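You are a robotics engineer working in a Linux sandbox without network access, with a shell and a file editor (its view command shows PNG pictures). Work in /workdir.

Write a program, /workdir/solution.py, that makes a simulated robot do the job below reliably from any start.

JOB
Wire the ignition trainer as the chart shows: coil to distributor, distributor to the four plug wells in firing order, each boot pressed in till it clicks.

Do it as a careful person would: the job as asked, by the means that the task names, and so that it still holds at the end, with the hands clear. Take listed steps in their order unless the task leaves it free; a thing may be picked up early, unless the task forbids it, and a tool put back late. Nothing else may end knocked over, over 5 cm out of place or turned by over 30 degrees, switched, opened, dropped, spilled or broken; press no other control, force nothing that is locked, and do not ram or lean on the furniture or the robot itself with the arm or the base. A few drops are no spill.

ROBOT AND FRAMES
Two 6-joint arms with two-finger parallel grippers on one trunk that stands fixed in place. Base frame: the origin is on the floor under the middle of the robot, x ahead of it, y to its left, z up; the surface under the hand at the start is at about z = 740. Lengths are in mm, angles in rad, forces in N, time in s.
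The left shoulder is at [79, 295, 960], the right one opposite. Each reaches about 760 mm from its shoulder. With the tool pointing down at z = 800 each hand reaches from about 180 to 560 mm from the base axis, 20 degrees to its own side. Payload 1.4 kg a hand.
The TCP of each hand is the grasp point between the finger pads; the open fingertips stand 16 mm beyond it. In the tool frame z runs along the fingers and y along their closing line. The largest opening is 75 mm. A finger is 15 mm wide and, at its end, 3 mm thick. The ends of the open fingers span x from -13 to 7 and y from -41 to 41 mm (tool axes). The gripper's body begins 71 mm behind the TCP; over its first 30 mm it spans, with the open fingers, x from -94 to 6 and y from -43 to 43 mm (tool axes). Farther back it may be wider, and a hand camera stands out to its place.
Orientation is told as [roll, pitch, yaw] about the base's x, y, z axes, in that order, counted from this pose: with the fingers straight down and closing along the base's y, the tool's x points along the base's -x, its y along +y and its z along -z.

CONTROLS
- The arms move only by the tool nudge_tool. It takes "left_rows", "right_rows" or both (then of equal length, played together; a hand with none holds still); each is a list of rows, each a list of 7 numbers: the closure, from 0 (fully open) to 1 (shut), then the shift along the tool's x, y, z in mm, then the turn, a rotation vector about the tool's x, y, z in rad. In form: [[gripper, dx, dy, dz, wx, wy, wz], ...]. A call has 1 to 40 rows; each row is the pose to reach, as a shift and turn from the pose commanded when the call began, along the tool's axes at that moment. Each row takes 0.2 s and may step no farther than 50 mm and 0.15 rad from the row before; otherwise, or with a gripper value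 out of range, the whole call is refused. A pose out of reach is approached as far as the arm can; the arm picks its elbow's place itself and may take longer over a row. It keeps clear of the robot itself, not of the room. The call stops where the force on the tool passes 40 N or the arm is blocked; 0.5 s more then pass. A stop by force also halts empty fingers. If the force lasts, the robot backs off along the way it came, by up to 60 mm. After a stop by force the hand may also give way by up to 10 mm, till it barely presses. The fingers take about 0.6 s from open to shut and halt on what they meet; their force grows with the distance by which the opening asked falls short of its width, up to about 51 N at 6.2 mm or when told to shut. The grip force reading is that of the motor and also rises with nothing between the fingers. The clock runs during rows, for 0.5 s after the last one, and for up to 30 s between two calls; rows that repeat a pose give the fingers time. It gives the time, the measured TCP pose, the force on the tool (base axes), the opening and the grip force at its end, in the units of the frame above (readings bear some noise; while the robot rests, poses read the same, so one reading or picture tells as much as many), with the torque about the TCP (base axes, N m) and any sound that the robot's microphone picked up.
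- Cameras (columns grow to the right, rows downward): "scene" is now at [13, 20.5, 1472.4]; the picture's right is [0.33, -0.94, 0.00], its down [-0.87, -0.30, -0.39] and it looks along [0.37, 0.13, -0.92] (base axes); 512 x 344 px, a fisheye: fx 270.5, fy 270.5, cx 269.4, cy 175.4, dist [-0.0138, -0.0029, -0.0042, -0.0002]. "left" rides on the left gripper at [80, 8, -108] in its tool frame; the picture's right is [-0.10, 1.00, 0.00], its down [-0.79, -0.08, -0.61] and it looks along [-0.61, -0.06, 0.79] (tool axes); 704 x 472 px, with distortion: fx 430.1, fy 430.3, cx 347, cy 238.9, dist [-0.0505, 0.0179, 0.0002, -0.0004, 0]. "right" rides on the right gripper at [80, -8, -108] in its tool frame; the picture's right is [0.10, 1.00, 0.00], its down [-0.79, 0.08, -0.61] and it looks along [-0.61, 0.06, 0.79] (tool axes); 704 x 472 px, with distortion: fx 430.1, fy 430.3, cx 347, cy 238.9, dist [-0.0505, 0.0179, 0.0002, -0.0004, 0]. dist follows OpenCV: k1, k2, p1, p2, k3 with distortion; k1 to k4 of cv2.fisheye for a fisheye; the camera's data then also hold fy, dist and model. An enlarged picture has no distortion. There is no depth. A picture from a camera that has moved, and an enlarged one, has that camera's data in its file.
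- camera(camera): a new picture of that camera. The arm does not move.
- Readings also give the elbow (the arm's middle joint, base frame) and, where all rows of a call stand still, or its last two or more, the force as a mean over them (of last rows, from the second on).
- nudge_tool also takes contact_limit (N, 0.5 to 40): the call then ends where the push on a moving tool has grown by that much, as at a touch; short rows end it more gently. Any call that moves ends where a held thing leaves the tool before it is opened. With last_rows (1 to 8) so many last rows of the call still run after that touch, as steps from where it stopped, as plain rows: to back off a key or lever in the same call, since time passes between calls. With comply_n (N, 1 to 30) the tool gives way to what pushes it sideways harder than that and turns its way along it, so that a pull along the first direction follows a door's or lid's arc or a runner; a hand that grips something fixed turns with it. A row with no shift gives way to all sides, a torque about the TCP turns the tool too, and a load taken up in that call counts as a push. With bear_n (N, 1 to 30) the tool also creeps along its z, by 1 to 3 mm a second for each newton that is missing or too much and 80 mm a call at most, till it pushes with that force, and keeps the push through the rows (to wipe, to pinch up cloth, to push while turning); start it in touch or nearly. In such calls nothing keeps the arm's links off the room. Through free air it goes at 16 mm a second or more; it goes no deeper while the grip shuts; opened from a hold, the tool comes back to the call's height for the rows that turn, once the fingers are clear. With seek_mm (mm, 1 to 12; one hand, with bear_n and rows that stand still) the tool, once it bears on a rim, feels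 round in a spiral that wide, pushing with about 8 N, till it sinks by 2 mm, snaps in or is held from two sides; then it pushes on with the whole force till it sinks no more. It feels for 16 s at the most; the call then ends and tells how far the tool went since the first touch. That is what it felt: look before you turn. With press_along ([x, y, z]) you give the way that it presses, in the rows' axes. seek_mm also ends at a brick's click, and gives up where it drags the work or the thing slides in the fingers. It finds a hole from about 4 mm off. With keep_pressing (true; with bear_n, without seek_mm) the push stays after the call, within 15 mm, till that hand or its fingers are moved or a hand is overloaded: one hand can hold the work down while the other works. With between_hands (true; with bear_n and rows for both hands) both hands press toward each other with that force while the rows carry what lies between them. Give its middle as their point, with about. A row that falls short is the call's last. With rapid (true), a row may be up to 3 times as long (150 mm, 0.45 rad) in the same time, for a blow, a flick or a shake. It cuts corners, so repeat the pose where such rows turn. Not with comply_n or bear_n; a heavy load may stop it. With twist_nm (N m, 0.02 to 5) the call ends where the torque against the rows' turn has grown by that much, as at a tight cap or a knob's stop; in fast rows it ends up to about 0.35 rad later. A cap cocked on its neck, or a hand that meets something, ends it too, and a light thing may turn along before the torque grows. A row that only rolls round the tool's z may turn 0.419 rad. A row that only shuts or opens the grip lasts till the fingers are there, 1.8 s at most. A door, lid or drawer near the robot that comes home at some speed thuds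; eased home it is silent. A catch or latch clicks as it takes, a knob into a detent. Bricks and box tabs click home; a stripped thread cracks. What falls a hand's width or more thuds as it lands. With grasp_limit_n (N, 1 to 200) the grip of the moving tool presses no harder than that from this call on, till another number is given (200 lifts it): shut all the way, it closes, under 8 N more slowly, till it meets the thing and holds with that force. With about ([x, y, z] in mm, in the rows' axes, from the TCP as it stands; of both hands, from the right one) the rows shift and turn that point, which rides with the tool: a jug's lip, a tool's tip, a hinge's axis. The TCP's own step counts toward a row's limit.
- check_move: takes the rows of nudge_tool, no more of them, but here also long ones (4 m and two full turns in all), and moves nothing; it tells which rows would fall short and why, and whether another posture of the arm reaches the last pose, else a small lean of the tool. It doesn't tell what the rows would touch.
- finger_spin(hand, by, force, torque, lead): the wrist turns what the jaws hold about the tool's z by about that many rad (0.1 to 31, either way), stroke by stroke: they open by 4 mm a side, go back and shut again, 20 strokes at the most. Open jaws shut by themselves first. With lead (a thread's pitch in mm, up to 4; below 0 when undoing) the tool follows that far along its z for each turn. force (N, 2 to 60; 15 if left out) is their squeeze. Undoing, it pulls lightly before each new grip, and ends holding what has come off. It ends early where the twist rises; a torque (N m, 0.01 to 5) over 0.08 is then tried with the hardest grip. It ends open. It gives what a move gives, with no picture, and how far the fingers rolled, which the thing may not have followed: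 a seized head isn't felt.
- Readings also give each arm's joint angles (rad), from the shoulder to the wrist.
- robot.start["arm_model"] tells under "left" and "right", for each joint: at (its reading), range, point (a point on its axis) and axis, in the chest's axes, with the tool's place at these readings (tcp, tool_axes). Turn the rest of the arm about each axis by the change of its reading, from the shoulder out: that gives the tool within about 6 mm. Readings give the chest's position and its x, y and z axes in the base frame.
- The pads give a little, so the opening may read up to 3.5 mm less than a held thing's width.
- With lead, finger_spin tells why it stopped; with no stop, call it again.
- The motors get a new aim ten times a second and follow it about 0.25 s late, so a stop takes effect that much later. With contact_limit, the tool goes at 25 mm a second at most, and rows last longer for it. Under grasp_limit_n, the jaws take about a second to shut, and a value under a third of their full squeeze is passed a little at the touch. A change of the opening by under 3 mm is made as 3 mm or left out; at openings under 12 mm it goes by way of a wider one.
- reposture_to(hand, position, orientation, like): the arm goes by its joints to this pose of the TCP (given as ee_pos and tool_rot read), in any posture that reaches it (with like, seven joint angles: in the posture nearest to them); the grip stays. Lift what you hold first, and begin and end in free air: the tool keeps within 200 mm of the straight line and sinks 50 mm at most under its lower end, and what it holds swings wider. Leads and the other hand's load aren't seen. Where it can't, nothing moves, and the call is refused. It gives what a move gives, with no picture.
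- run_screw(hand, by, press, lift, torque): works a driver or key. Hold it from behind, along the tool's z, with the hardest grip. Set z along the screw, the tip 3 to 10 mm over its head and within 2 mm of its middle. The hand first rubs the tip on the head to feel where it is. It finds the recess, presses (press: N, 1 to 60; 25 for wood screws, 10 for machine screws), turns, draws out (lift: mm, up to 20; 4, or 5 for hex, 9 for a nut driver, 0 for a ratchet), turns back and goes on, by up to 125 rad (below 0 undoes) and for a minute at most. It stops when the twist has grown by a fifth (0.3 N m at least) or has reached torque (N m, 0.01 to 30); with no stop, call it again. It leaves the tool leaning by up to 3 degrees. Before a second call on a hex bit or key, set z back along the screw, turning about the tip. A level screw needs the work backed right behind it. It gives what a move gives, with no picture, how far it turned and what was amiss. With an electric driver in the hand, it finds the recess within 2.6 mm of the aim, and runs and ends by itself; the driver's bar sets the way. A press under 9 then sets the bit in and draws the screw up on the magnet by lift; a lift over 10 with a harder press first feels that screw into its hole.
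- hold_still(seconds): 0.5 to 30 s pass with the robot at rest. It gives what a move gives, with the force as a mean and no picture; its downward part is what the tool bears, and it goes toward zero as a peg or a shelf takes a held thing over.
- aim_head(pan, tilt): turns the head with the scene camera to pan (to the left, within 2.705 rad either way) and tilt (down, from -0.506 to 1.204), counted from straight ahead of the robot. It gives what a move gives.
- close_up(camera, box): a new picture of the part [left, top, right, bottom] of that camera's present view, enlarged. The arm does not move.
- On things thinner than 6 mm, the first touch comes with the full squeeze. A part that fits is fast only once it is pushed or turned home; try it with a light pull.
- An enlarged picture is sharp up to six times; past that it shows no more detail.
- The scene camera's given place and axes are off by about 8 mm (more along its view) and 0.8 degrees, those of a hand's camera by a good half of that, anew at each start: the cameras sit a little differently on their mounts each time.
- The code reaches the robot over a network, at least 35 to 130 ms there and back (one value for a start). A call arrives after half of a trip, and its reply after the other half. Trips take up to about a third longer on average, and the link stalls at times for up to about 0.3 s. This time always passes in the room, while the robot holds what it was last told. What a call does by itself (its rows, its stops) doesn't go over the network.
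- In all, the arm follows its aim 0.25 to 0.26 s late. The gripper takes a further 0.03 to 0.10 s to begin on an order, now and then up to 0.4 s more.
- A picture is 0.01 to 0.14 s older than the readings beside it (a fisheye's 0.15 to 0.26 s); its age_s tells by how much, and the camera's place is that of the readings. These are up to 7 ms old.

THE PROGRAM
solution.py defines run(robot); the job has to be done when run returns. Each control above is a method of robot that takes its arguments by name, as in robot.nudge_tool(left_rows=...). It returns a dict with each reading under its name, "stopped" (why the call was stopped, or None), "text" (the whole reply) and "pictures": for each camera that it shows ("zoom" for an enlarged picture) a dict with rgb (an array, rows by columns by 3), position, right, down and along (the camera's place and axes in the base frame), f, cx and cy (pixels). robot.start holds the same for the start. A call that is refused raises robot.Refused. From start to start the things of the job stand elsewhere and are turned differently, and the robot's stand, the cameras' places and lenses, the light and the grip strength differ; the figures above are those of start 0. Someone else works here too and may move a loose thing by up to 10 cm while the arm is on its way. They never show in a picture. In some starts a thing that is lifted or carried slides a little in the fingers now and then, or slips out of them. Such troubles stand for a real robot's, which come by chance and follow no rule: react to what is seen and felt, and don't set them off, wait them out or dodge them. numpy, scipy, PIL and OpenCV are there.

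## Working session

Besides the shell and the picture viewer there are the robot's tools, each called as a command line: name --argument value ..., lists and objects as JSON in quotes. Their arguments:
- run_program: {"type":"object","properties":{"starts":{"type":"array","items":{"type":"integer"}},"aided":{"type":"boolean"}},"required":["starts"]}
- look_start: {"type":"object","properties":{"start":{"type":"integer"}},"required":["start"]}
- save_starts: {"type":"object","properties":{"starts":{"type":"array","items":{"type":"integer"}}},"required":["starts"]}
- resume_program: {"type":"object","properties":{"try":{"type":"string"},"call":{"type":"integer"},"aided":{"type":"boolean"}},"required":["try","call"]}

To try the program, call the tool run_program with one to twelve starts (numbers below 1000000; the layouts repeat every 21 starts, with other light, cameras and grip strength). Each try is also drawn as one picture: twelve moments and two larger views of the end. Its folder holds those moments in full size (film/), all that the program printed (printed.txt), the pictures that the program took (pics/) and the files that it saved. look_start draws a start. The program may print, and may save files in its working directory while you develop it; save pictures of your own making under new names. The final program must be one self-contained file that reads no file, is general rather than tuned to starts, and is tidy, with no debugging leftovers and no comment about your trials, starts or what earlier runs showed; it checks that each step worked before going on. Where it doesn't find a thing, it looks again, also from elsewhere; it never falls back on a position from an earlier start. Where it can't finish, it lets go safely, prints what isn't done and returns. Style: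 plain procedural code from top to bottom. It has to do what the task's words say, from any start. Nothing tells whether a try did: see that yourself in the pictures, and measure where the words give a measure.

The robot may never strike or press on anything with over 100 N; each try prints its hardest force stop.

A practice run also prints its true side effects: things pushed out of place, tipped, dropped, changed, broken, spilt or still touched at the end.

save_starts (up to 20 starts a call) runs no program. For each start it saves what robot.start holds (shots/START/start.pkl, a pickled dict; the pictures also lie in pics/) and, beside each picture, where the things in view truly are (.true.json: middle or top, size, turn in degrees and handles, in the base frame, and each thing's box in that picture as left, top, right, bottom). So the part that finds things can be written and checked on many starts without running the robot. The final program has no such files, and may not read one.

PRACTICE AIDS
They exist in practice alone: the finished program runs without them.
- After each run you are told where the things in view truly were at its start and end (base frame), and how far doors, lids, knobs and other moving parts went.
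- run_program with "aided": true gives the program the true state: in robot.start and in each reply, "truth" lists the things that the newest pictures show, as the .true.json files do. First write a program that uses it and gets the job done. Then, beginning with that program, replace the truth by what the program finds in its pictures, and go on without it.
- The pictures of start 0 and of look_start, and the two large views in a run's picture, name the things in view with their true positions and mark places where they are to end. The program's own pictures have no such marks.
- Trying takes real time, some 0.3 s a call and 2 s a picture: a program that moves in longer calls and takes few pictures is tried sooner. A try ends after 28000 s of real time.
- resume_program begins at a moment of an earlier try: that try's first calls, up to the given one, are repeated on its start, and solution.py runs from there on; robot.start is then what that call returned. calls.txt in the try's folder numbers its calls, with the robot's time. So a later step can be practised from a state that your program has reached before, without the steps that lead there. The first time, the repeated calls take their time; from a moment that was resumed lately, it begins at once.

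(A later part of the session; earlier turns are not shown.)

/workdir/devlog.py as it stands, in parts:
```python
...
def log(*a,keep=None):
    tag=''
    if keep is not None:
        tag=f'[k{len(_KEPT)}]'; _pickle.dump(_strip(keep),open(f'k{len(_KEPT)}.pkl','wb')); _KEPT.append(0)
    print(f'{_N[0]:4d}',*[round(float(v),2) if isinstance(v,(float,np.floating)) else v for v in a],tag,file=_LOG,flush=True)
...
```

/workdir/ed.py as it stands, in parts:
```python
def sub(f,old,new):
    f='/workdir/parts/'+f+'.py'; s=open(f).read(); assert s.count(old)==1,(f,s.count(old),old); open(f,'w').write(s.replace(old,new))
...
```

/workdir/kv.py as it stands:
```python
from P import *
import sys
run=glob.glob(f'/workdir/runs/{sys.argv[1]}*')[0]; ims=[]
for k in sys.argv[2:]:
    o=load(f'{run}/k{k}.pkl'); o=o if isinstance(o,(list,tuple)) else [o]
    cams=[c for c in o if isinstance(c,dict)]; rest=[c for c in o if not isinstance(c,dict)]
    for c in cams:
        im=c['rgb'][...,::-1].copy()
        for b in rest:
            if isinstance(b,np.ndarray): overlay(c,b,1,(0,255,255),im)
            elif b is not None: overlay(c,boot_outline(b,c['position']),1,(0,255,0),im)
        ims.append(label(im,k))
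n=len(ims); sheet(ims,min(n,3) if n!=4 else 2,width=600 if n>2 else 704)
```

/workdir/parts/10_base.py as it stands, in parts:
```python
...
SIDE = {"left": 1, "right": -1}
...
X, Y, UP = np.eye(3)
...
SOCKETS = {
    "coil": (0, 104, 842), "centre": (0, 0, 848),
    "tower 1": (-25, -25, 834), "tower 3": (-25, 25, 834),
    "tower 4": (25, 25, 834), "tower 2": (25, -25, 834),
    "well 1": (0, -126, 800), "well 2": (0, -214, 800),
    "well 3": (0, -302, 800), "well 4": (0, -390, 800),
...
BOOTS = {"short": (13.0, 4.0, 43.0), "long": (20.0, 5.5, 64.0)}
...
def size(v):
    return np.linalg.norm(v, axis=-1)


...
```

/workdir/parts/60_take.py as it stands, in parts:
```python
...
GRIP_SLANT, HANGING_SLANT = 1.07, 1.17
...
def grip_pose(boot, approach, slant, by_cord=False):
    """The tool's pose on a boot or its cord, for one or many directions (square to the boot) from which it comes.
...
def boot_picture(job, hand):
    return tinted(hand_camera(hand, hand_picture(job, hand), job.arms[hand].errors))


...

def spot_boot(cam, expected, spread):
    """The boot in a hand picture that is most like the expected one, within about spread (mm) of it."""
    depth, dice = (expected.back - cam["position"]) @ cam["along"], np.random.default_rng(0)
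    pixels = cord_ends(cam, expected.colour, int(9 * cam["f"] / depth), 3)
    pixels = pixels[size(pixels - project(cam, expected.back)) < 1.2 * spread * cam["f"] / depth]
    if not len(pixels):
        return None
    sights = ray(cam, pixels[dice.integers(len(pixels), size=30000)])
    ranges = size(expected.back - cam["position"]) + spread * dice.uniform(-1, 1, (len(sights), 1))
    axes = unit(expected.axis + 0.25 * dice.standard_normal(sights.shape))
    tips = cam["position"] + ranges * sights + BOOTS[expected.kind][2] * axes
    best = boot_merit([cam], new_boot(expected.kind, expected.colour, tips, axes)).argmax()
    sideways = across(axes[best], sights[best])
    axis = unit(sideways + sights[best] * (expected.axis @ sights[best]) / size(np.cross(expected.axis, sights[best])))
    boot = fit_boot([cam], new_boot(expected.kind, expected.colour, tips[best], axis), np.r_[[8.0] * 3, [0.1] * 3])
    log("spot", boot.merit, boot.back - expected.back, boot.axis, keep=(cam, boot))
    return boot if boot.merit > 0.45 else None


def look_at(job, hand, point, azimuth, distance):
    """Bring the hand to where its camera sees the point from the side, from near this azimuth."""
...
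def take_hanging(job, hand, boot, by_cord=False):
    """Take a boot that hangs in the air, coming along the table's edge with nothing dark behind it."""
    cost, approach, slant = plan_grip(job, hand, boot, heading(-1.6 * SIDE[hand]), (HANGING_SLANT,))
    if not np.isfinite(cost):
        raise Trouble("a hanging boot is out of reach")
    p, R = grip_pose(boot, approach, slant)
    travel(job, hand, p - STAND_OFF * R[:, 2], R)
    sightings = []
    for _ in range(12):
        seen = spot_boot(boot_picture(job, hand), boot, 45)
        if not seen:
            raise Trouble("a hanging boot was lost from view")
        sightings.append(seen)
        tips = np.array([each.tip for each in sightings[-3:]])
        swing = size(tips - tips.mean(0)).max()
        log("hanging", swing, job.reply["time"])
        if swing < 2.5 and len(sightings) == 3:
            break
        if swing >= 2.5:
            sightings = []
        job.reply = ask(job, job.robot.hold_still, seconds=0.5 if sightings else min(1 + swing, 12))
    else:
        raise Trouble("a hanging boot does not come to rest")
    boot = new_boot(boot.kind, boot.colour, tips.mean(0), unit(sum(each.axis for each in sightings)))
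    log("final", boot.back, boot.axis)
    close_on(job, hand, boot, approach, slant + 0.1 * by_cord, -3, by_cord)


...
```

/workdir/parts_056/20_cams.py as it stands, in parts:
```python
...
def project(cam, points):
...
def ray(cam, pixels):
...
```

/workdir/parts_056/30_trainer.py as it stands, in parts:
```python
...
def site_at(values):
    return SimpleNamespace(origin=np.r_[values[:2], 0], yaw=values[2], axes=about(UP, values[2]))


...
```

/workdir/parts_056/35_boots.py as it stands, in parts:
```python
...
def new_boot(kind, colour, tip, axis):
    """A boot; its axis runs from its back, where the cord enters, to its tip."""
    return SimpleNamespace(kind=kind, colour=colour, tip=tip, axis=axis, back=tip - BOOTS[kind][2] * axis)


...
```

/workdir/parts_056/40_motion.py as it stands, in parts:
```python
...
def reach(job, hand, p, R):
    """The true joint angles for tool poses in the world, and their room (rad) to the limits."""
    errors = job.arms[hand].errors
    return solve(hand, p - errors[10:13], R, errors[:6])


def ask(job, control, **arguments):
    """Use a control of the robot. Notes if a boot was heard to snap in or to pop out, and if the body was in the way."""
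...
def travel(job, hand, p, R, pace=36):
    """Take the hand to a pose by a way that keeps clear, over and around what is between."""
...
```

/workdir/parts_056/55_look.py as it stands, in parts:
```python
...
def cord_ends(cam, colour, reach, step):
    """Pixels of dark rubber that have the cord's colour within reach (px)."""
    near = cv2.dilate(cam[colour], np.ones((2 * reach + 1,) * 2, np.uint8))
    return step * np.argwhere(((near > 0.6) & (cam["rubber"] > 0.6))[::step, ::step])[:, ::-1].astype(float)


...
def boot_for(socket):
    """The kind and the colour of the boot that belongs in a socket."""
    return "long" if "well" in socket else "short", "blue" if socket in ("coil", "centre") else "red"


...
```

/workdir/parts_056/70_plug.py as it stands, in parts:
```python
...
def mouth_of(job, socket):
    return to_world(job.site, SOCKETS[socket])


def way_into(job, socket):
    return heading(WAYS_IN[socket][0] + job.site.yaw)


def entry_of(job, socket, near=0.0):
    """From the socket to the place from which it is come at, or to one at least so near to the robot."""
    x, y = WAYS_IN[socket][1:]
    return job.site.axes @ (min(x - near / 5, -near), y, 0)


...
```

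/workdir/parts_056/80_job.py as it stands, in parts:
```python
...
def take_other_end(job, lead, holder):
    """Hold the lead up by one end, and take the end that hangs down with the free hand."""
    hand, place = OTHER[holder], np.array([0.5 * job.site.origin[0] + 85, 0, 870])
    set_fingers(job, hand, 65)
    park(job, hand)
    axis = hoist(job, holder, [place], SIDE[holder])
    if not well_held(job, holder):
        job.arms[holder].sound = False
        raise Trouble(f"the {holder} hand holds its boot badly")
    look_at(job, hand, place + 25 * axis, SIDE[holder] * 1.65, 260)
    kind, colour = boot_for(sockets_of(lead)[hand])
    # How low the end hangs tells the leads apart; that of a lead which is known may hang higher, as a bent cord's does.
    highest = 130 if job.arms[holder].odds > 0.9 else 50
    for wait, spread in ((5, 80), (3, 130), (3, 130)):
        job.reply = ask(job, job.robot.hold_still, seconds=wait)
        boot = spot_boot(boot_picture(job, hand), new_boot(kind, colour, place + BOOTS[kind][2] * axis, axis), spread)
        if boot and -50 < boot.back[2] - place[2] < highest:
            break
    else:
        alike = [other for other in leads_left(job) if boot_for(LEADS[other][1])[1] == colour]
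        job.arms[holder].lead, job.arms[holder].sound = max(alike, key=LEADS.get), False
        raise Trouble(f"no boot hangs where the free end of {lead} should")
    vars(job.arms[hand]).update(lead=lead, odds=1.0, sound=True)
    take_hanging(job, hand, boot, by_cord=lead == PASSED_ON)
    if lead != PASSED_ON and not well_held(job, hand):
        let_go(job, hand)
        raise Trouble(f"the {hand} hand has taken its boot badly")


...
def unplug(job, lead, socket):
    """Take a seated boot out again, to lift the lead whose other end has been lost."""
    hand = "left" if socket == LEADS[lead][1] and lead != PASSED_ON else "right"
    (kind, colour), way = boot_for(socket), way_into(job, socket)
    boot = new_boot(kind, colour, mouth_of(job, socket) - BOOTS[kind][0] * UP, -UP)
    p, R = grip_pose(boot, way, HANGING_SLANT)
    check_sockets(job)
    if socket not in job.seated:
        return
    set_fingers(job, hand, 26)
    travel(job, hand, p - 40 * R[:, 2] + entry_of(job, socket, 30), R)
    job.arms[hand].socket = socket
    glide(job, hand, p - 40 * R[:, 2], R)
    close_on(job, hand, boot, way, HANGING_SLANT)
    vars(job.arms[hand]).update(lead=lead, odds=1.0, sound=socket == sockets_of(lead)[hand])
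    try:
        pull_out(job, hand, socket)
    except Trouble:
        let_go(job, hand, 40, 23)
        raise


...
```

View /workdir/runs/057_start100/film.png

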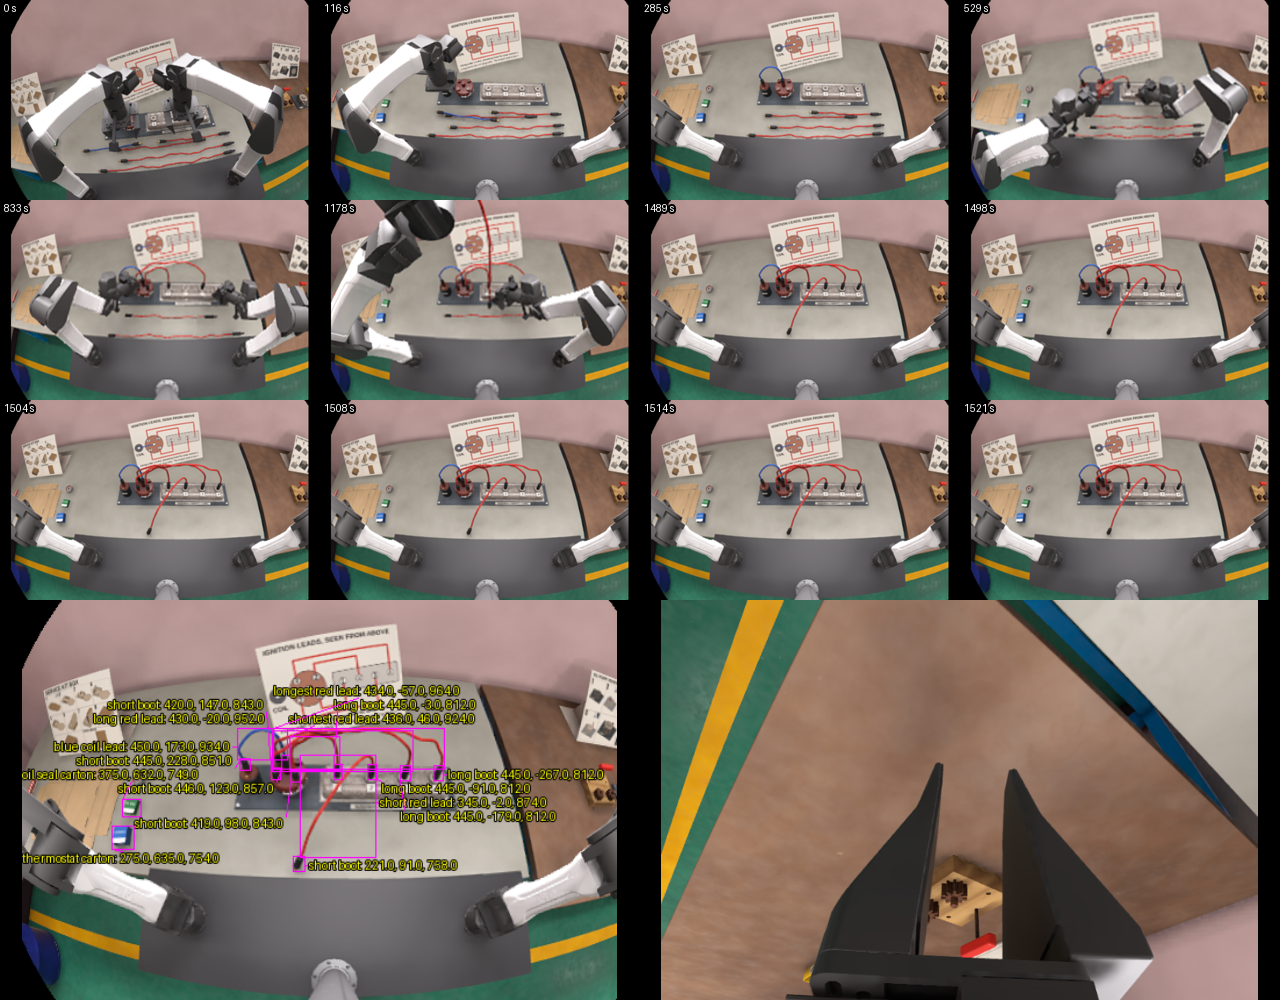

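```bash
cd /workdir && cat P.py | head -40; sed -n 536,592p runs/057_start100/log.txt | cut -c1-170; cat > s70.py <<'E'
from P import *
job=SimpleNamespace(arms={h:SimpleNamespace(errors=np.zeros(19)) for h in SIDE})
for socket in SOCKETS:
  for hand in SIDE:
    if hand=='left' and ('well' in socket or socket in('centre','tower 2')): continue
    if hand=='right' and socket in('coil','tower 1','tower 3','tower 4'): continue
    out=[]
    for x0 in (445,495,545):
      for y0 in (20,125,175,275):
        job.site=site_at(np.array([x0,y0,0.]))
        (kind,colour),way=boot_for(socket),way_into(job,socket)
        boot=new_boot(kind,colour,mouth_of(job,socket)-BOOTS[kind][0]*UP,-UP)
        p,R=grip_pose(boot,way,HANGING_SLANT)
        out.append([reach(job,hand,p-40*R[:,2]+s*entry_of(job,socket,30),R)[1] for s in (1,0.5,0)]+[reach(job,hand,p,R)[1]])
    print(socket,hand,np.min(out,0).round(2))
E
python s70.py
```

```text
"""dev: load all parts into one namespace"""
import glob,pickle
for _f in sorted(glob.glob('/workdir/parts/[0-9]*.py')): exec(compile(open(_f).read(),_f,'exec'))
np.set_printoptions(precision=2,suppress=True,linewidth=160)
def surveys():
    out={}
    for f in glob.glob('/workdir/runs/*_start*/survey.pkl'): out[int(f.split('start')[1].split('/')[0])]=f
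    return dict(sorted(out.items()))
def load(f): return pickle.load(open(f,'rb'))
def overlay(c,E,scale=1,colour=(0,255,0),im=None):
    if im is None: im=cv2.resize(c['rgb'][...,::-1],None,fx=scale,fy=scale,interpolation=cv2.INTER_CUBIC).copy()
    uv,n,ok=drawn(c,E)
    for p in uv[ok]: cv2.circle(im,tuple(np.round(((p+.5)*scale-.5)*16).astype(int)),16,colour,-1,cv2.LINE_AA,4)
    return im
def sheet(ims,cols,name='m',width=None):
    if width: ims=[cv2.resize(i,(width,int(i.shape[0]*width/i.shape[1])),interpolation=cv2.INTER_AREA) for i in ims]
    H=max(i.shape[0] for i in ims); W=max(i.shape[1] for i in ims); rows=-(-len(ims)//cols)
    out=np.zeros((rows*H,cols*W,3),np.uint8)
    for k,i in enumerate(ims): out[k//cols*H:k//cols*H+i.shape[0],k%cols*W:k%cols*W+i.shape[1]]=i
    cv2.imwrite(f'/workdir/v/{name}.png',out)
def label(im,t): cv2.putText(im,str(t),(5,20),0,0.6,(0,255,255),2); return im
def cp(run,name):
    n,d=load(glob.glob(f'/workdir/runs/{run}*/cp_{name}.pkl')[0]); return SimpleNamespace(**d)
def log(*a,keep=None): print(*a)
 642 STEP lead 4 ['left'] 1084.2 
 643 hoist 1.28 [ 368.54  132.21 1383.6 ] [-0. -0. -1.] [0.99 0.14 0.08] 0.33 
 643 haul 1.27 46.37 33.62 [33.62 87.78] 0.38 
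 647 held left 0.75 [30.22 -0.32 25.35] 60.93 0.01 0.41 10.5 [k191]
 647 grip left 8.55 4.58 
 650 spot 0.5 [90.49  4.2   1.75] [-0.11  0.03 -0.99] [k192]
 652 spot 0.71 [ 59.34  -4.85 -24.39] [-0.04 -0.01 -1.  ] [k193]
 652 hanging 0.0 1117.0 
 654 spot 0.69 [ 63.94  -0.42 -26.39] [-0.05 -0.01 -1.  ] [k194]
 654 hanging 3.12 1118.6 
 656 spot 0.53 [-21.27  -1.3  -11.49] [ 0.07 -0.1  -0.99] [k195]
 656 hanging 0.0 1123.8 
 658 spot 0.71 [ 64.13  -0.29 -26.38] [-0.04  0.01 -1.  ] [k196]
 658 hanging 40.36 1125.4 
 660 spot 0.54 [ 83.49  17.39 -24.13] [-0.03 -0.05 -1.  ] [k197]
 660 hanging 0.0 1138.5 
 662 spot 0.68 [ 58.44  -5.69 -24.15] [-0.05 -0.01 -1.  ] [k198]
 662 hanging 16.65 1140.2 
 664 spot 0.48 [ -6.59  30.6  -10.17] [ 0.12 -0.13 -0.98] [k199]
 664 hanging 0.0 1153.4 
 666 spot 0.47 [-20.95  -0.4  -11.45] [ 0.06 -0.06 -1.  ] [k200]
 666 hanging 16.3 1155.1 
 668 spot 0.69 [ 58.9   -5.07 -24.24] [-0.04 -0.01 -1.  ] [k201]
 668 hanging 0.0 1168.2 
 670 spot 0.69 [ 58.57  -5.36 -24.48] [-0.02  0.01 -1.  ] [k202]
 670 hanging 0.6 1169.8 
 672 spot 0.69 [ 63.97  -0.35 -26.21] [-0.05 -0.01 -1.  ] [k203]
 672 hanging 4.01 1171.4 
 674 spot 0.69 [ 58.13  -5.83 -24.3 ] [-0.02  0.01 -1.  ] [k204]
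 674 hanging 0.0 1177.5 
 676 TROUBLE a hanging boot does not come to rest [k205]
 676 STEP lead 4 ['left'] 1179.1 
 678 hoist 1.28 [ 373.22  130.56 1386.1 ] [-0. -0. -1.] [0.99 0.15 0.08] 0.34 
 678 haul 0.0 444.36 88.06 [88.06 91.55] 0.0 
 681 held left 0.75 [30.9  -0.18 23.68] 60.7 0.02 0.42 10.5 [k206]
 681 grip left 6.34 5.44 
 684 spot 0.5 [94.02 38.    0.77] [ 0.25 -0.05 -0.97] [k207]
 686 spot 0.34 [ -8.04   4.88 -13.87] [ 0.19 -0.06 -0.98] [k208]
 687 TROUBLE a hanging boot was lost from view [k209]
 687 STEP lead 4 ['left'] 1213.3 
 689 hoist 1.28 [ 375.01  130.31 1386.86] [-0. -0. -1.] [0.99 0.15 0.08] 0.34 
 689 haul 0.0 445.2 91.56 [91.56 92.46] 0.0 
 692 held left 0.72 [30.71 -0.22 24.24] 61.42 0.01 0.42 10.5 [k210]
 692 grip left 7.51 4.97 
 695 spot 0.9 [ 34.86 -13.89  15.48] [-0.04  0.01 -1.  ] [k211]
 697 spot 0.99 [-0.96  0.88  0.51] [-0.03  0.01 -1.  ] [k212]
 697 hanging 0.0 1246.5 
 699 spot 0.98 [-1.14  1.01  0.43] [-0.03  0.   -1.  ] [k213]
 699 hanging 0.17 1248.2 
 701 spot 0.97 [-1.04  0.91  0.48] [-0.03  0.01 -1.  ] [k214]
 701 hanging 0.26 1249.9 
 701 final [348.6  -12.95 885.95] [-0.03  0.01 -1.  ] 
 703 at grip [-0.51 -2.22 -4.03] [ 0.01 -0.   -0.  ] 
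 704 opening 10.5 49.6 
 706 held right 0.88 [39.1   0.56 28.19] 62.89 0.01 0.34 10.5 [k215]
 706 grip right 8.18 4.93 
 706 STEP lead 4 ['left', 'right'] 1256.8 
coil left [0.25 0.31 0.36 0.46]
centre right [ 0.31  0.26  0.19 -0.04]
tower 1 left [0.11 0.16 0.22 0.34]
tower 3 left [0.05 0.13 0.2  0.29]
tower 4 left [0.18 0.3  0.45 0.55]
tower 2 right [ 0.15  0.39  0.22 -0.02]
well 1 right [0.31 0.37 0.44 0.55]
well 2 right [0.04 0.14 0.26 0.39]
well 3 right [0.17 0.24 0.31 0.43]
well 4 right [0.07 0.14 0.22 0.35]
```

```bash
cd /workdir && python kv.py 057_start100 192 193 195 197 205 207 208 211 212
```

```text
(no output)
```

View /workdir/v/m.png

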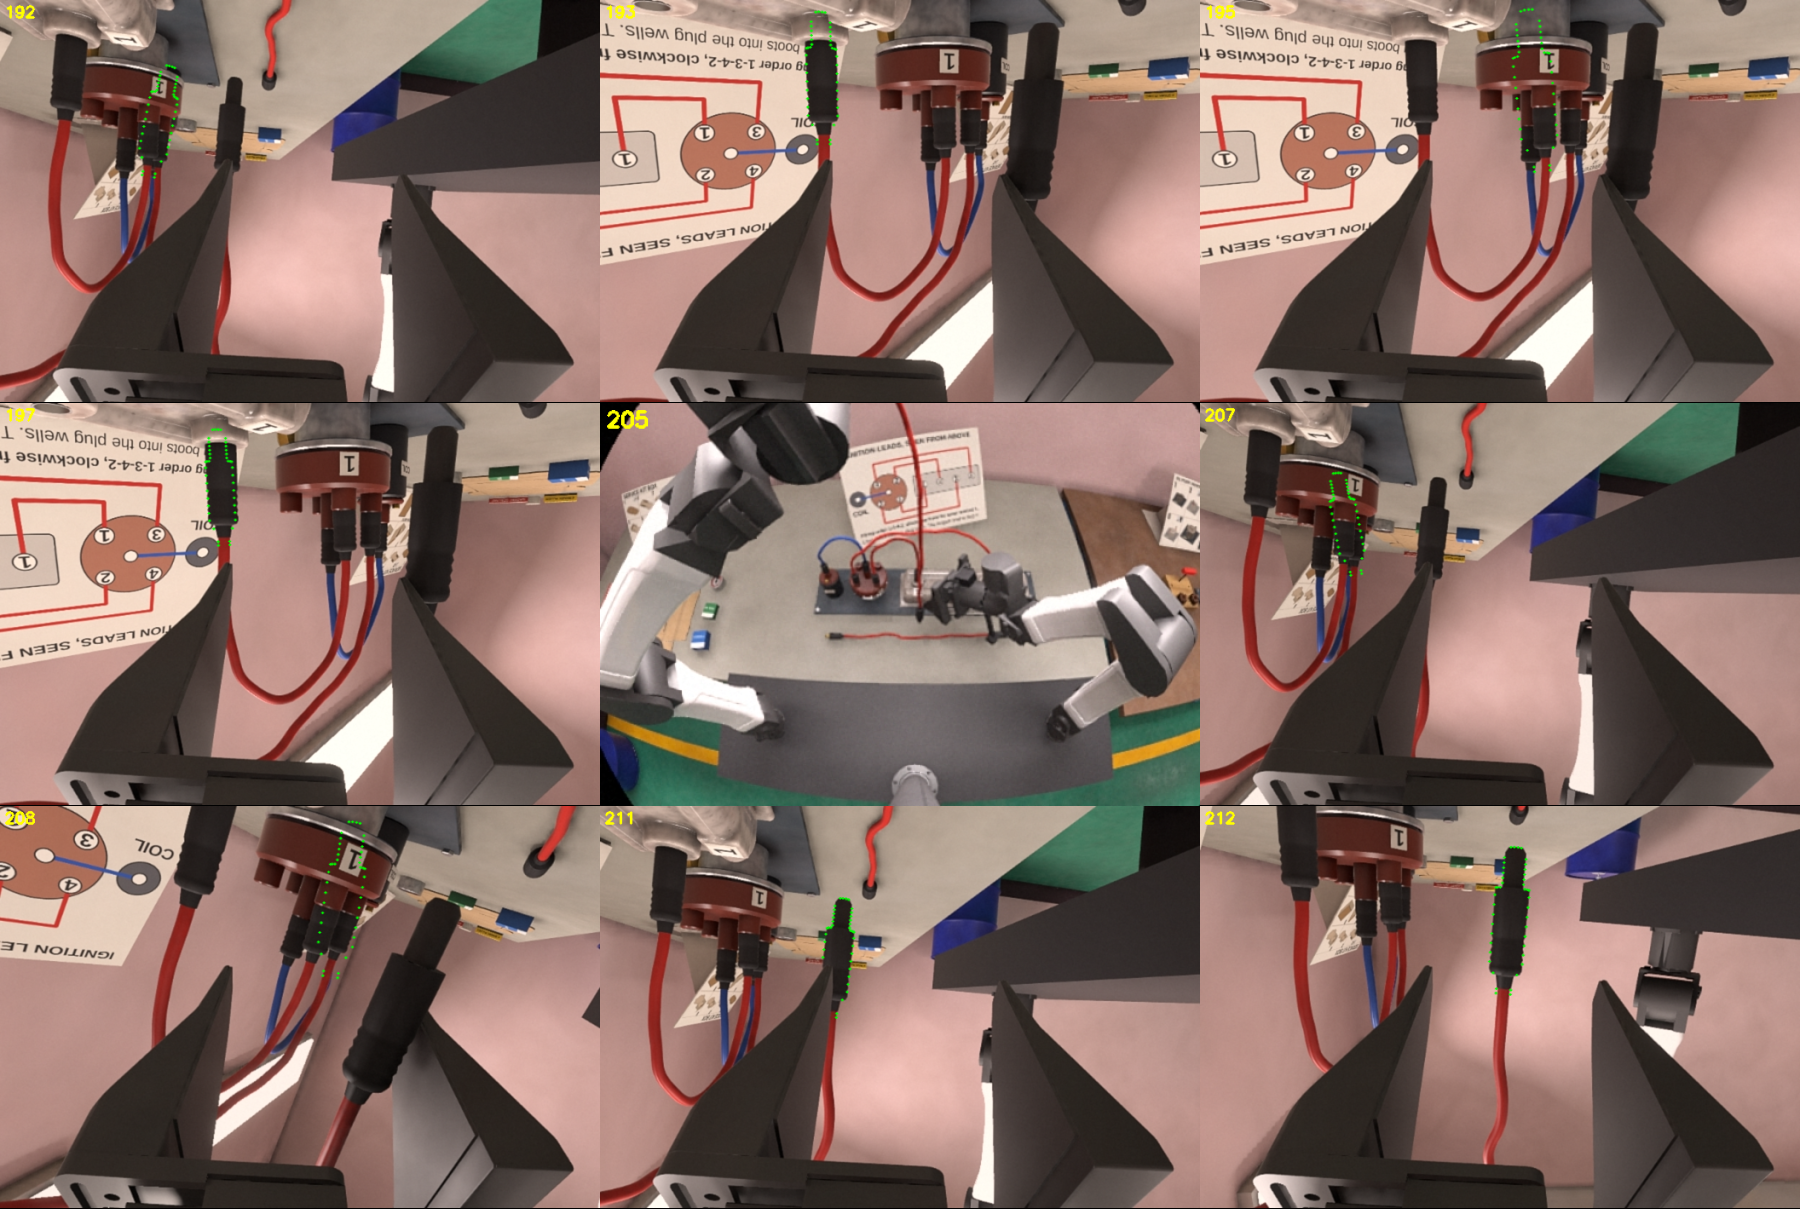

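```bash
cd /workdir && cat > s71.py <<'E'
import glob,re,numpy as np
first=[];later=[];passon=[]
for f in sorted(glob.glob('runs/05[0-7]*/log.txt')+glob.glob('runs/04[3-9]*/log.txt')):
    prev='';step=''
    for l in open(f):
        w=l.split()
        if len(w)>1 and w[1]=='STEP': step=l; n=0
        if len(w)>1 and w[1]=='spot':
            v=[float(x) for x in re.findall(r'-?\d+\.?\d*(?:e-?\d+)?',l.split('spot')[1])]
            po="lead 2 ['left']" in step and 'grip' not in prev and (n>0 and lastpo or n==0)
            if 'grip' in prev: first.append((v[0],*v[1:4],f.split('/')[1],w[0])); lastpo=False
            elif po: passon.append((v[0],*v[1:4],f.split('/')[1],w[0])); lastpo=True
            else: later.append((v[0],*v[1:4],f.split('/')[1],w[0])); lastpo=False
            n+=1
        prev=l
for name,L in (('first',first),('later',later),('pass',passon)):
    a=np.array([x[:4] for x in L]); print(name,len(L),np.percentile(a[:,0],[0,1,3,10,50]).round(2)); print(np.percentile(a[:,1:],[1,10,50,90,99],axis=0).round(0).T)
    print([ (x[0],x[4],x[5]) for x in sorted(L)[:14] if '057_start100' not in x[4]])
E
python s71.py; sed -n 349,400p runs/057_start100/log.txt | cut -c1-150
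```

```text
first 151 [0.06 0.3  0.6  0.77 0.97]
[[ -35.  -12.   -3.   13.   92.]
 [-100.  -17.   -1.   20.   42.]
 [ -12.   -4.    4.   14.   57.]]
[(0.06, '048_start14', '710'), (0.1, '043_start7', '381'), (0.55, '048_start14', '51'), (0.64, '054_start21', '49'), (0.66, '056_start26', '71'), (0.67, '054_start39', '50'), (0.7, '054_start20', '50'), (0.71, '056_start23', '51'), (0.73, '057_start102', '50'), (0.74, '056_start58', '51'), (0.76, '048_start81', '49')]
later 605 [0.09 0.48 0.71 0.85 0.96]
[[-28.  -2.   1.   3.  59.]
 [-94. -14.  -0.  11.  21.]
 [-24.  -2.   1.   4.  56.]]
[(0.09, '043_start7', '383'), (0.1, '048_start14', '712'), (0.11, '048_start14', '714'), (0.12, '043_start7', '385'), (0.67, '048_start14', '746'), (0.69, '054_start21', '364')]
pass 86 [0.84 0.84 0.84 0.86 0.98]
[[-15. -11.  -8.  -5.  -2.]
 [ -2.   1.   9.  18.  25.]
 [ -3.  -1.   0.   3.   3.]]
[(0.84, '043_start11', '480'), (0.84, '054_start35', '506'), (0.84, '054_start35', '512'), (0.84, '056_start23', '495'), (0.84, '057_start102', '730'), (0.84, '057_start102', '720'), (0.85, '054_start35', '516'), (0.85, '054_start35', '514'), (0.86, '056_start59', '481'), (0.86, '056_start26', '556'), (0.92, '043_start10', '470'), (0.93, '051_start16', '640'), (0.93, '043_start13', '472'), (0.95, '054_start20', '505')]
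 421 CHECKPOINT fronttower3 
 425 held left 0.68 [26.34  0.12 19.83] 65.5 -0.0 0.02 16.2 [k114]
 425 trainer 0.77 0.69 [ 0.12  0.23 -0.52] [k115]
 425   tower 3 above [ 1.13  1.71 23.17] tilt [ 2.5 -0.5] wind [ 5 -1 -6 -6  2 11] droop [ 2  2 -4 -9  0  7] 784 
 428 held left 0.65 [27.63  0.11 16.77] 67.62 -0.01 0.04 16.7 [k116]
 428 trainer 0.75 0.82 [0.2  0.25 0.16] [k117]
 428   tower 3 hover [-0.53 -0.19  8.91] tilt [-2.1 -0.6] wind [ 2 -2 -1 -8  1  3] droop [ 2  0 -3 -9  1  5] 788 
 435 aim [3.55 4.68 2.08 0.97 1.99] 
 436 held left 0.75 [27.37  0.07 17.26] 67.72 -0.01 0.03 16.7 
 436 trainer 0.68 0.67 [-0.22  0.11 -0.17] [k118]
 436   tower 3 low [3.57 0.14 8.27] tilt [0.7 0.3] wind [ 1  2 -5 -2  4  5] droop [ 2  3 -3 -5  3  5] 800 
 441 aim [2.88 2.11 1.71 1.82 1.39] 
 442 held left 0.71 [26.99  0.02 18.  ] 68.91 -0.01 0.03 16.7 
 442 trainer 0.85 0.83 [ 0.07 -1.06  0.18] [k119]
 442   tower 3 low [ 3.66 -0.63  6.95] tilt [-0.8  0. ] wind [ 4  1 -6 -6  4  5] droop [ 2  3 -3 -7  3  5] 808 
 447 aim [4.25 1.69 1.19 2.43 1.54] 
 449 trainer 0.77 0.98 [0.62 1.42 0.35] [k120]
 449   tower 3 down [ 0.46  2.47 -0.03] tilt [-2.3  0. ] wind [ 0 14 -4  4 -2  4] droop [ 2  2 -3 -7  0  5] 818 
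 451 trainer 0.83 0.98 [ 0.58  0.33 -0.09] [k121]
 451   tower 3 down [ 0.85  2.48 -0.02] tilt [-2.3  0.2] wind [ -2  14  -4  -1 -11   6] droop [ 2  2 -3 -7  0  5] 820 
 453 trainer 0.92 1.0 [-0.37 -0.11 -0.3 ] [k122]
 453   tower 3 down [ 0.24  2.14 -0.03] tilt [-2.3  0.1] wind [ -2   1  -5   0 -12   5] droop [ 2  2 -3 -7  0  5] 822 
 455 trainer 0.78 0.94 [-0.61 -1.23  0.12] [k123]
 455   tower 3 down [0.28 1.02 0.02] tilt [-2.3 -0. ] wind [ 3  1 -4 -6 -1  7] droop [ 2  2 -3 -7  0  5] 823 
 457 trainer 0.86 0.96 [0.61 0.01 0.02] [k124]
 457   tower 3 down [ 3.28  1.14 -0.01] tilt [-1.6  0.1] wind [ 2  8 -5  9 -1  6] droop [ 2  2 -3 -7  0  5] 825 
 459 trainer 0.83 0.93 [ 0.01  1.25 -0.43] [k125]
 459   tower 3 down [0.9  0.32 0.02] tilt [-2.2 -0.2] wind [-2 -1 -3 -1 -4  4] droop [ 2  2 -3 -7  0  5] 827 
 461 trainer 0.85 0.95 [-0.23 -0.54  0.63] [k126]
 461   tower 3 down [ 1.83  0.56 -0.02] tilt [-2.  -0.1] wind [ 1 10 -3 -1  0  5] droop [ 2  2 -3 -7  0  5] 829 
 463 trainer 0.84 0.94 [-0.    0.14 -0.23] [k127]
 463   tower 3 down [0.77 0.14 0.02] tilt [-2.3 -0.2] wind [ 0  2 -2 -5 -2  5] droop [ 2  2 -3 -7  0  5] 831 
 465 trainer 0.85 0.96 [ 0.12 -0.17  0.14] [k128]
 465   tower 3 down [ 2.35  0.64 -0.02] tilt [-1.9 -0.1] wind [ 1 11 -3  2 -1  4] droop [ 2  2 -3 -7  0  5] 833 
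 467 trainer 0.83 0.94 [-0.52 -0.63 -0.3 ] [k129]
 467   tower 3 down [1.25 0.26 0.36] tilt [-2.1 -0.2] wind [ 2 -2 -3  5 -2  4] droop [ 2  2 -3 -7  0  5] 835 
 469 trainer 0.88 0.96 [ 0.05 -0.1  -0.  ] [k130]
 469   tower 3 down [0.56 0.03 0.35] tilt [-2.3 -0.2] wind [ 3  1 -3 -3  1  5] droop [ 2  2 -3 -7  0  5] 837 
 471 trainer 0.85 0.96 [0.3  0.16 0.48] [k131]
 471   tower 3 down [ 2.39  0.44 -0.03] tilt [-1.9 -0.1] wind [ 2  8 -3  2  0  5] droop [ 2  2 -3 -7  0  5] 839 
 473 trainer 0.76 0.91 [-0.33  0.47 -0.61] [k132]
 473   tower 3 down [1.13 0.07 0.04] tilt [-2.1 -0.2] wind [ 1 -2 -3  6  0  5] droop [ 2  2 -3 -7  0  5] 841 
 475 trainer 0.86 0.96 [0.45 0.56 0.1 ] [k133]
 475   tower 3 down [ 0.29 -0.22  0.02] tilt [-2.4 -0.3] wind [-1  3 -2 -8  0  5] droop [ 2  2 -3 -7  0  5] 843 
 477 trainer 0.87 0.95 [-0.23 -0.36  0.22] [k134]
 477   tower 3 down [ 2.84  0.48 -0.02] tilt [-1.8 -0.1] wind [-1  7 -2  6  0  4] droop [ 2  2 -3 -7  0  5] 845 
 479 trainer 0.84 0.92 [ 0.04 -0.52 -0.07] [k135]
 479   tower 3 down [ 0.2   0.49 -0.23] tilt [-2.4 -0.3] wind [ 2  1 -4 -2  1  4] droop [ 2  2 -3 -7  0  5] 847 
 481 trainer 0.81 0.98 [0.03 0.3  0.32] [k136]
 481   tower 3 down [ 0.37  0.4  -0.27] tilt [-2.  -0.3] wind [ 4 17 -8 -5  4  4] droop [ 2  2 -3 -7  0  5] 849 
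 483 trainer 0.81 0.82 [0.49 0.57 0.11] [k137]
 483   tower 3 down [ 5.66  1.42 -0.05] tilt [-0.6  0.1] wind [ 2 15 -9 22  6  3] droop [ 2  2 -3 -7  0  5] 851 
```

```bash
cd /workdir && python - <<'E'
from ed import *
sub('60_take','''def spot_boot(cam, expected, spread):
    """The boot in a hand picture that is most like the expected one, within about spread (mm) of it."""
    depth, dice = (expected.back - cam["position"]) @ cam["along"], np.random.default_rng(0)
    pixels = cord_ends(cam, expected.colour, int(9 * cam["f"] / depth), 3)
    pixels = pixels[size(pixels - project(cam, expected.back)) < 1.2 * spread * cam["f"] / depth]
    if not len(pixels):
''','''def spot_boot(job, hand, expected, spread):
    """The loose boot in the hand's view that is most like the expected one, within about spread (mm) of it."""
    cam, dice = boot_picture(job, hand), np.random.default_rng(0)
    depth = (expected.back - cam["position"]) @ cam["along"]
    pixels = cord_ends(cam, expected.colour, int(9 * cam["f"] / depth), 3)
    pixels = pixels[size(pixels - project(cam, expected.back)) < 1.2 * spread * cam["f"] / depth]
    for socket, up in itertools.product(job.seated, range(0, 55, 9)):
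        pixels = pixels[size(np.cross(ray(cam, pixels), mouth_of(job, socket) + up * UP - cam["position"])) > 13]
    if not len(pixels):
''')
sub('60_take','spot_boot(boot_picture(job, hand), boot, 45)','spot_boot(job, hand, boot, 45)')
sub('80_job','''    look_at(job, hand, place + 25 * axis, SIDE[holder] * 1.65, 260)
''','')
sub('80_job','''    for wait, spread in ((5, 80), (3, 130), (3, 130)):
        job.reply = ask(job, job.robot.hold_still, seconds=wait)
        boot = spot_boot(boot_picture(job, hand), new_boot(kind, colour, place + BOOTS[kind][2] * axis, axis), spread)
''','''    for wait, aside, distance, spread in ((5, 0, 260, 80), (3, 35, 300, 130), (3, -35, 300, 130)):
        look_at(job, hand, place + 25 * axis + aside * X, SIDE[holder] * 1.65, distance)
        job.reply = ask(job, job.robot.hold_still, seconds=wait)
        boot = spot_boot(job, hand, new_boot(kind, colour, place + BOOTS[kind][2] * axis, axis), spread)
''')
sub('80_job','''    travel(job, hand, p - 40 * R[:, 2] + entry_of(job, socket, 30), R)
''','''    before = p - 40 * R[:, 2] + np.linspace(1, 0, 5)[:, None] * entry_of(job, socket, 30)
    travel(job, hand, before[np.minimum(reach(job, hand, before, R[None])[1], 0.08).argmax()], R)
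''')
E
grep -n "def ray" -A8 parts/20_cams.py; python - <<'E'
import glob,re
S={}
for f in sorted(glob.glob('/workdir/runs/0[345]*/log.txt')):
    s=int(f.split('start')[1].split('/')[0])
    for l in open(f):
        if ' trainer [' in l:
            v=[float(x) for x in re.findall(r'-?\d+\.?\d*(?:e[-+]?\d+)?',l.split('trainer')[1])][:3]; S.setdefault(s%21,[]).append((s,round(v[0]),round(v[1]),round(v[2],2))); break
for k in sorted(S): print(k,sorted(set(S[k]))[:5])
E
```

```text
32:def ray(cam, pixels):
33-    pixels = np.asarray(pixels, float)
34-    K = np.array([[cam["f"], 0, cam["cx"]], [0, cam.get("fy", cam["f"]), cam["cy"]], [0, 0, 1]])
35-    undo = cv2.fisheye.undistortPoints if cam.get("model") == "fisheye" else cv2.undistortPoints
36-    flat = undo(pixels.reshape(-1, 1, 2), K, np.array(cam.get("dist", [0] * 4), float))
37-    local = np.c_[flat.reshape(-1, 2), np.ones(len(flat))]
38-    return unit(local @ camera_axes(cam)).reshape(*pixels.shape[:-1], 3)
39-
40-
0 [(0, 450, 174, 0.0), (21, 453, 172, -0.0)]
1 [(1, 487, 241, 0.0), (1, 488, 241, 0.01)]
2 [(2, 444, 68, 0.0), (23, 445, 63, -0.02)]
3 [(3, 502, 167, -0.01)]
4 [(4, 491, 63, -0.01)]
5 [(5, 483, 138, 0.02), (26, 493, 118, 0.0)]
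6 [(6, 502, 152, -0.01)]
7 [(7, 503, 21, 0.0)]
8 [(8, 543, 115, 0.0), (29, 542, 129, 0.01)]
9 [(9, 499, 122, 0.0)]
10 [(10, 488, 176, 0.0)]
11 [(11, 502, 77, 0.0)]
12 [(12, 549, 176, 0.01), (33, 543, 180, 0.01)]
13 [(13, 498, 79, 0.0)]
14 [(14, 546, 69, 0.0), (35, 554, 76, 0.01)]
15 [(15, 493, 174, 0.0)]
16 [(16, 453, 119, -0.0), (37, 451, 121, -0.0), (58, 446, 119, -0.01), (100, 460, 119, -0.01)]
17 [(17, 452, 175, 0.0), (38, 447, 169, -0.01), (59, 466, 176, -0.01), (101, 434, 175, 0.01)]
18 [(39, 549, 176, 0.01), (81, 536, 170, 0.02), (102, 553, 172, -0.01)]
19 [(19, 499, 179, -0.01), (103, 495, 186, 0.01)]
20 [(20, 441, 131, 0.0)]
```

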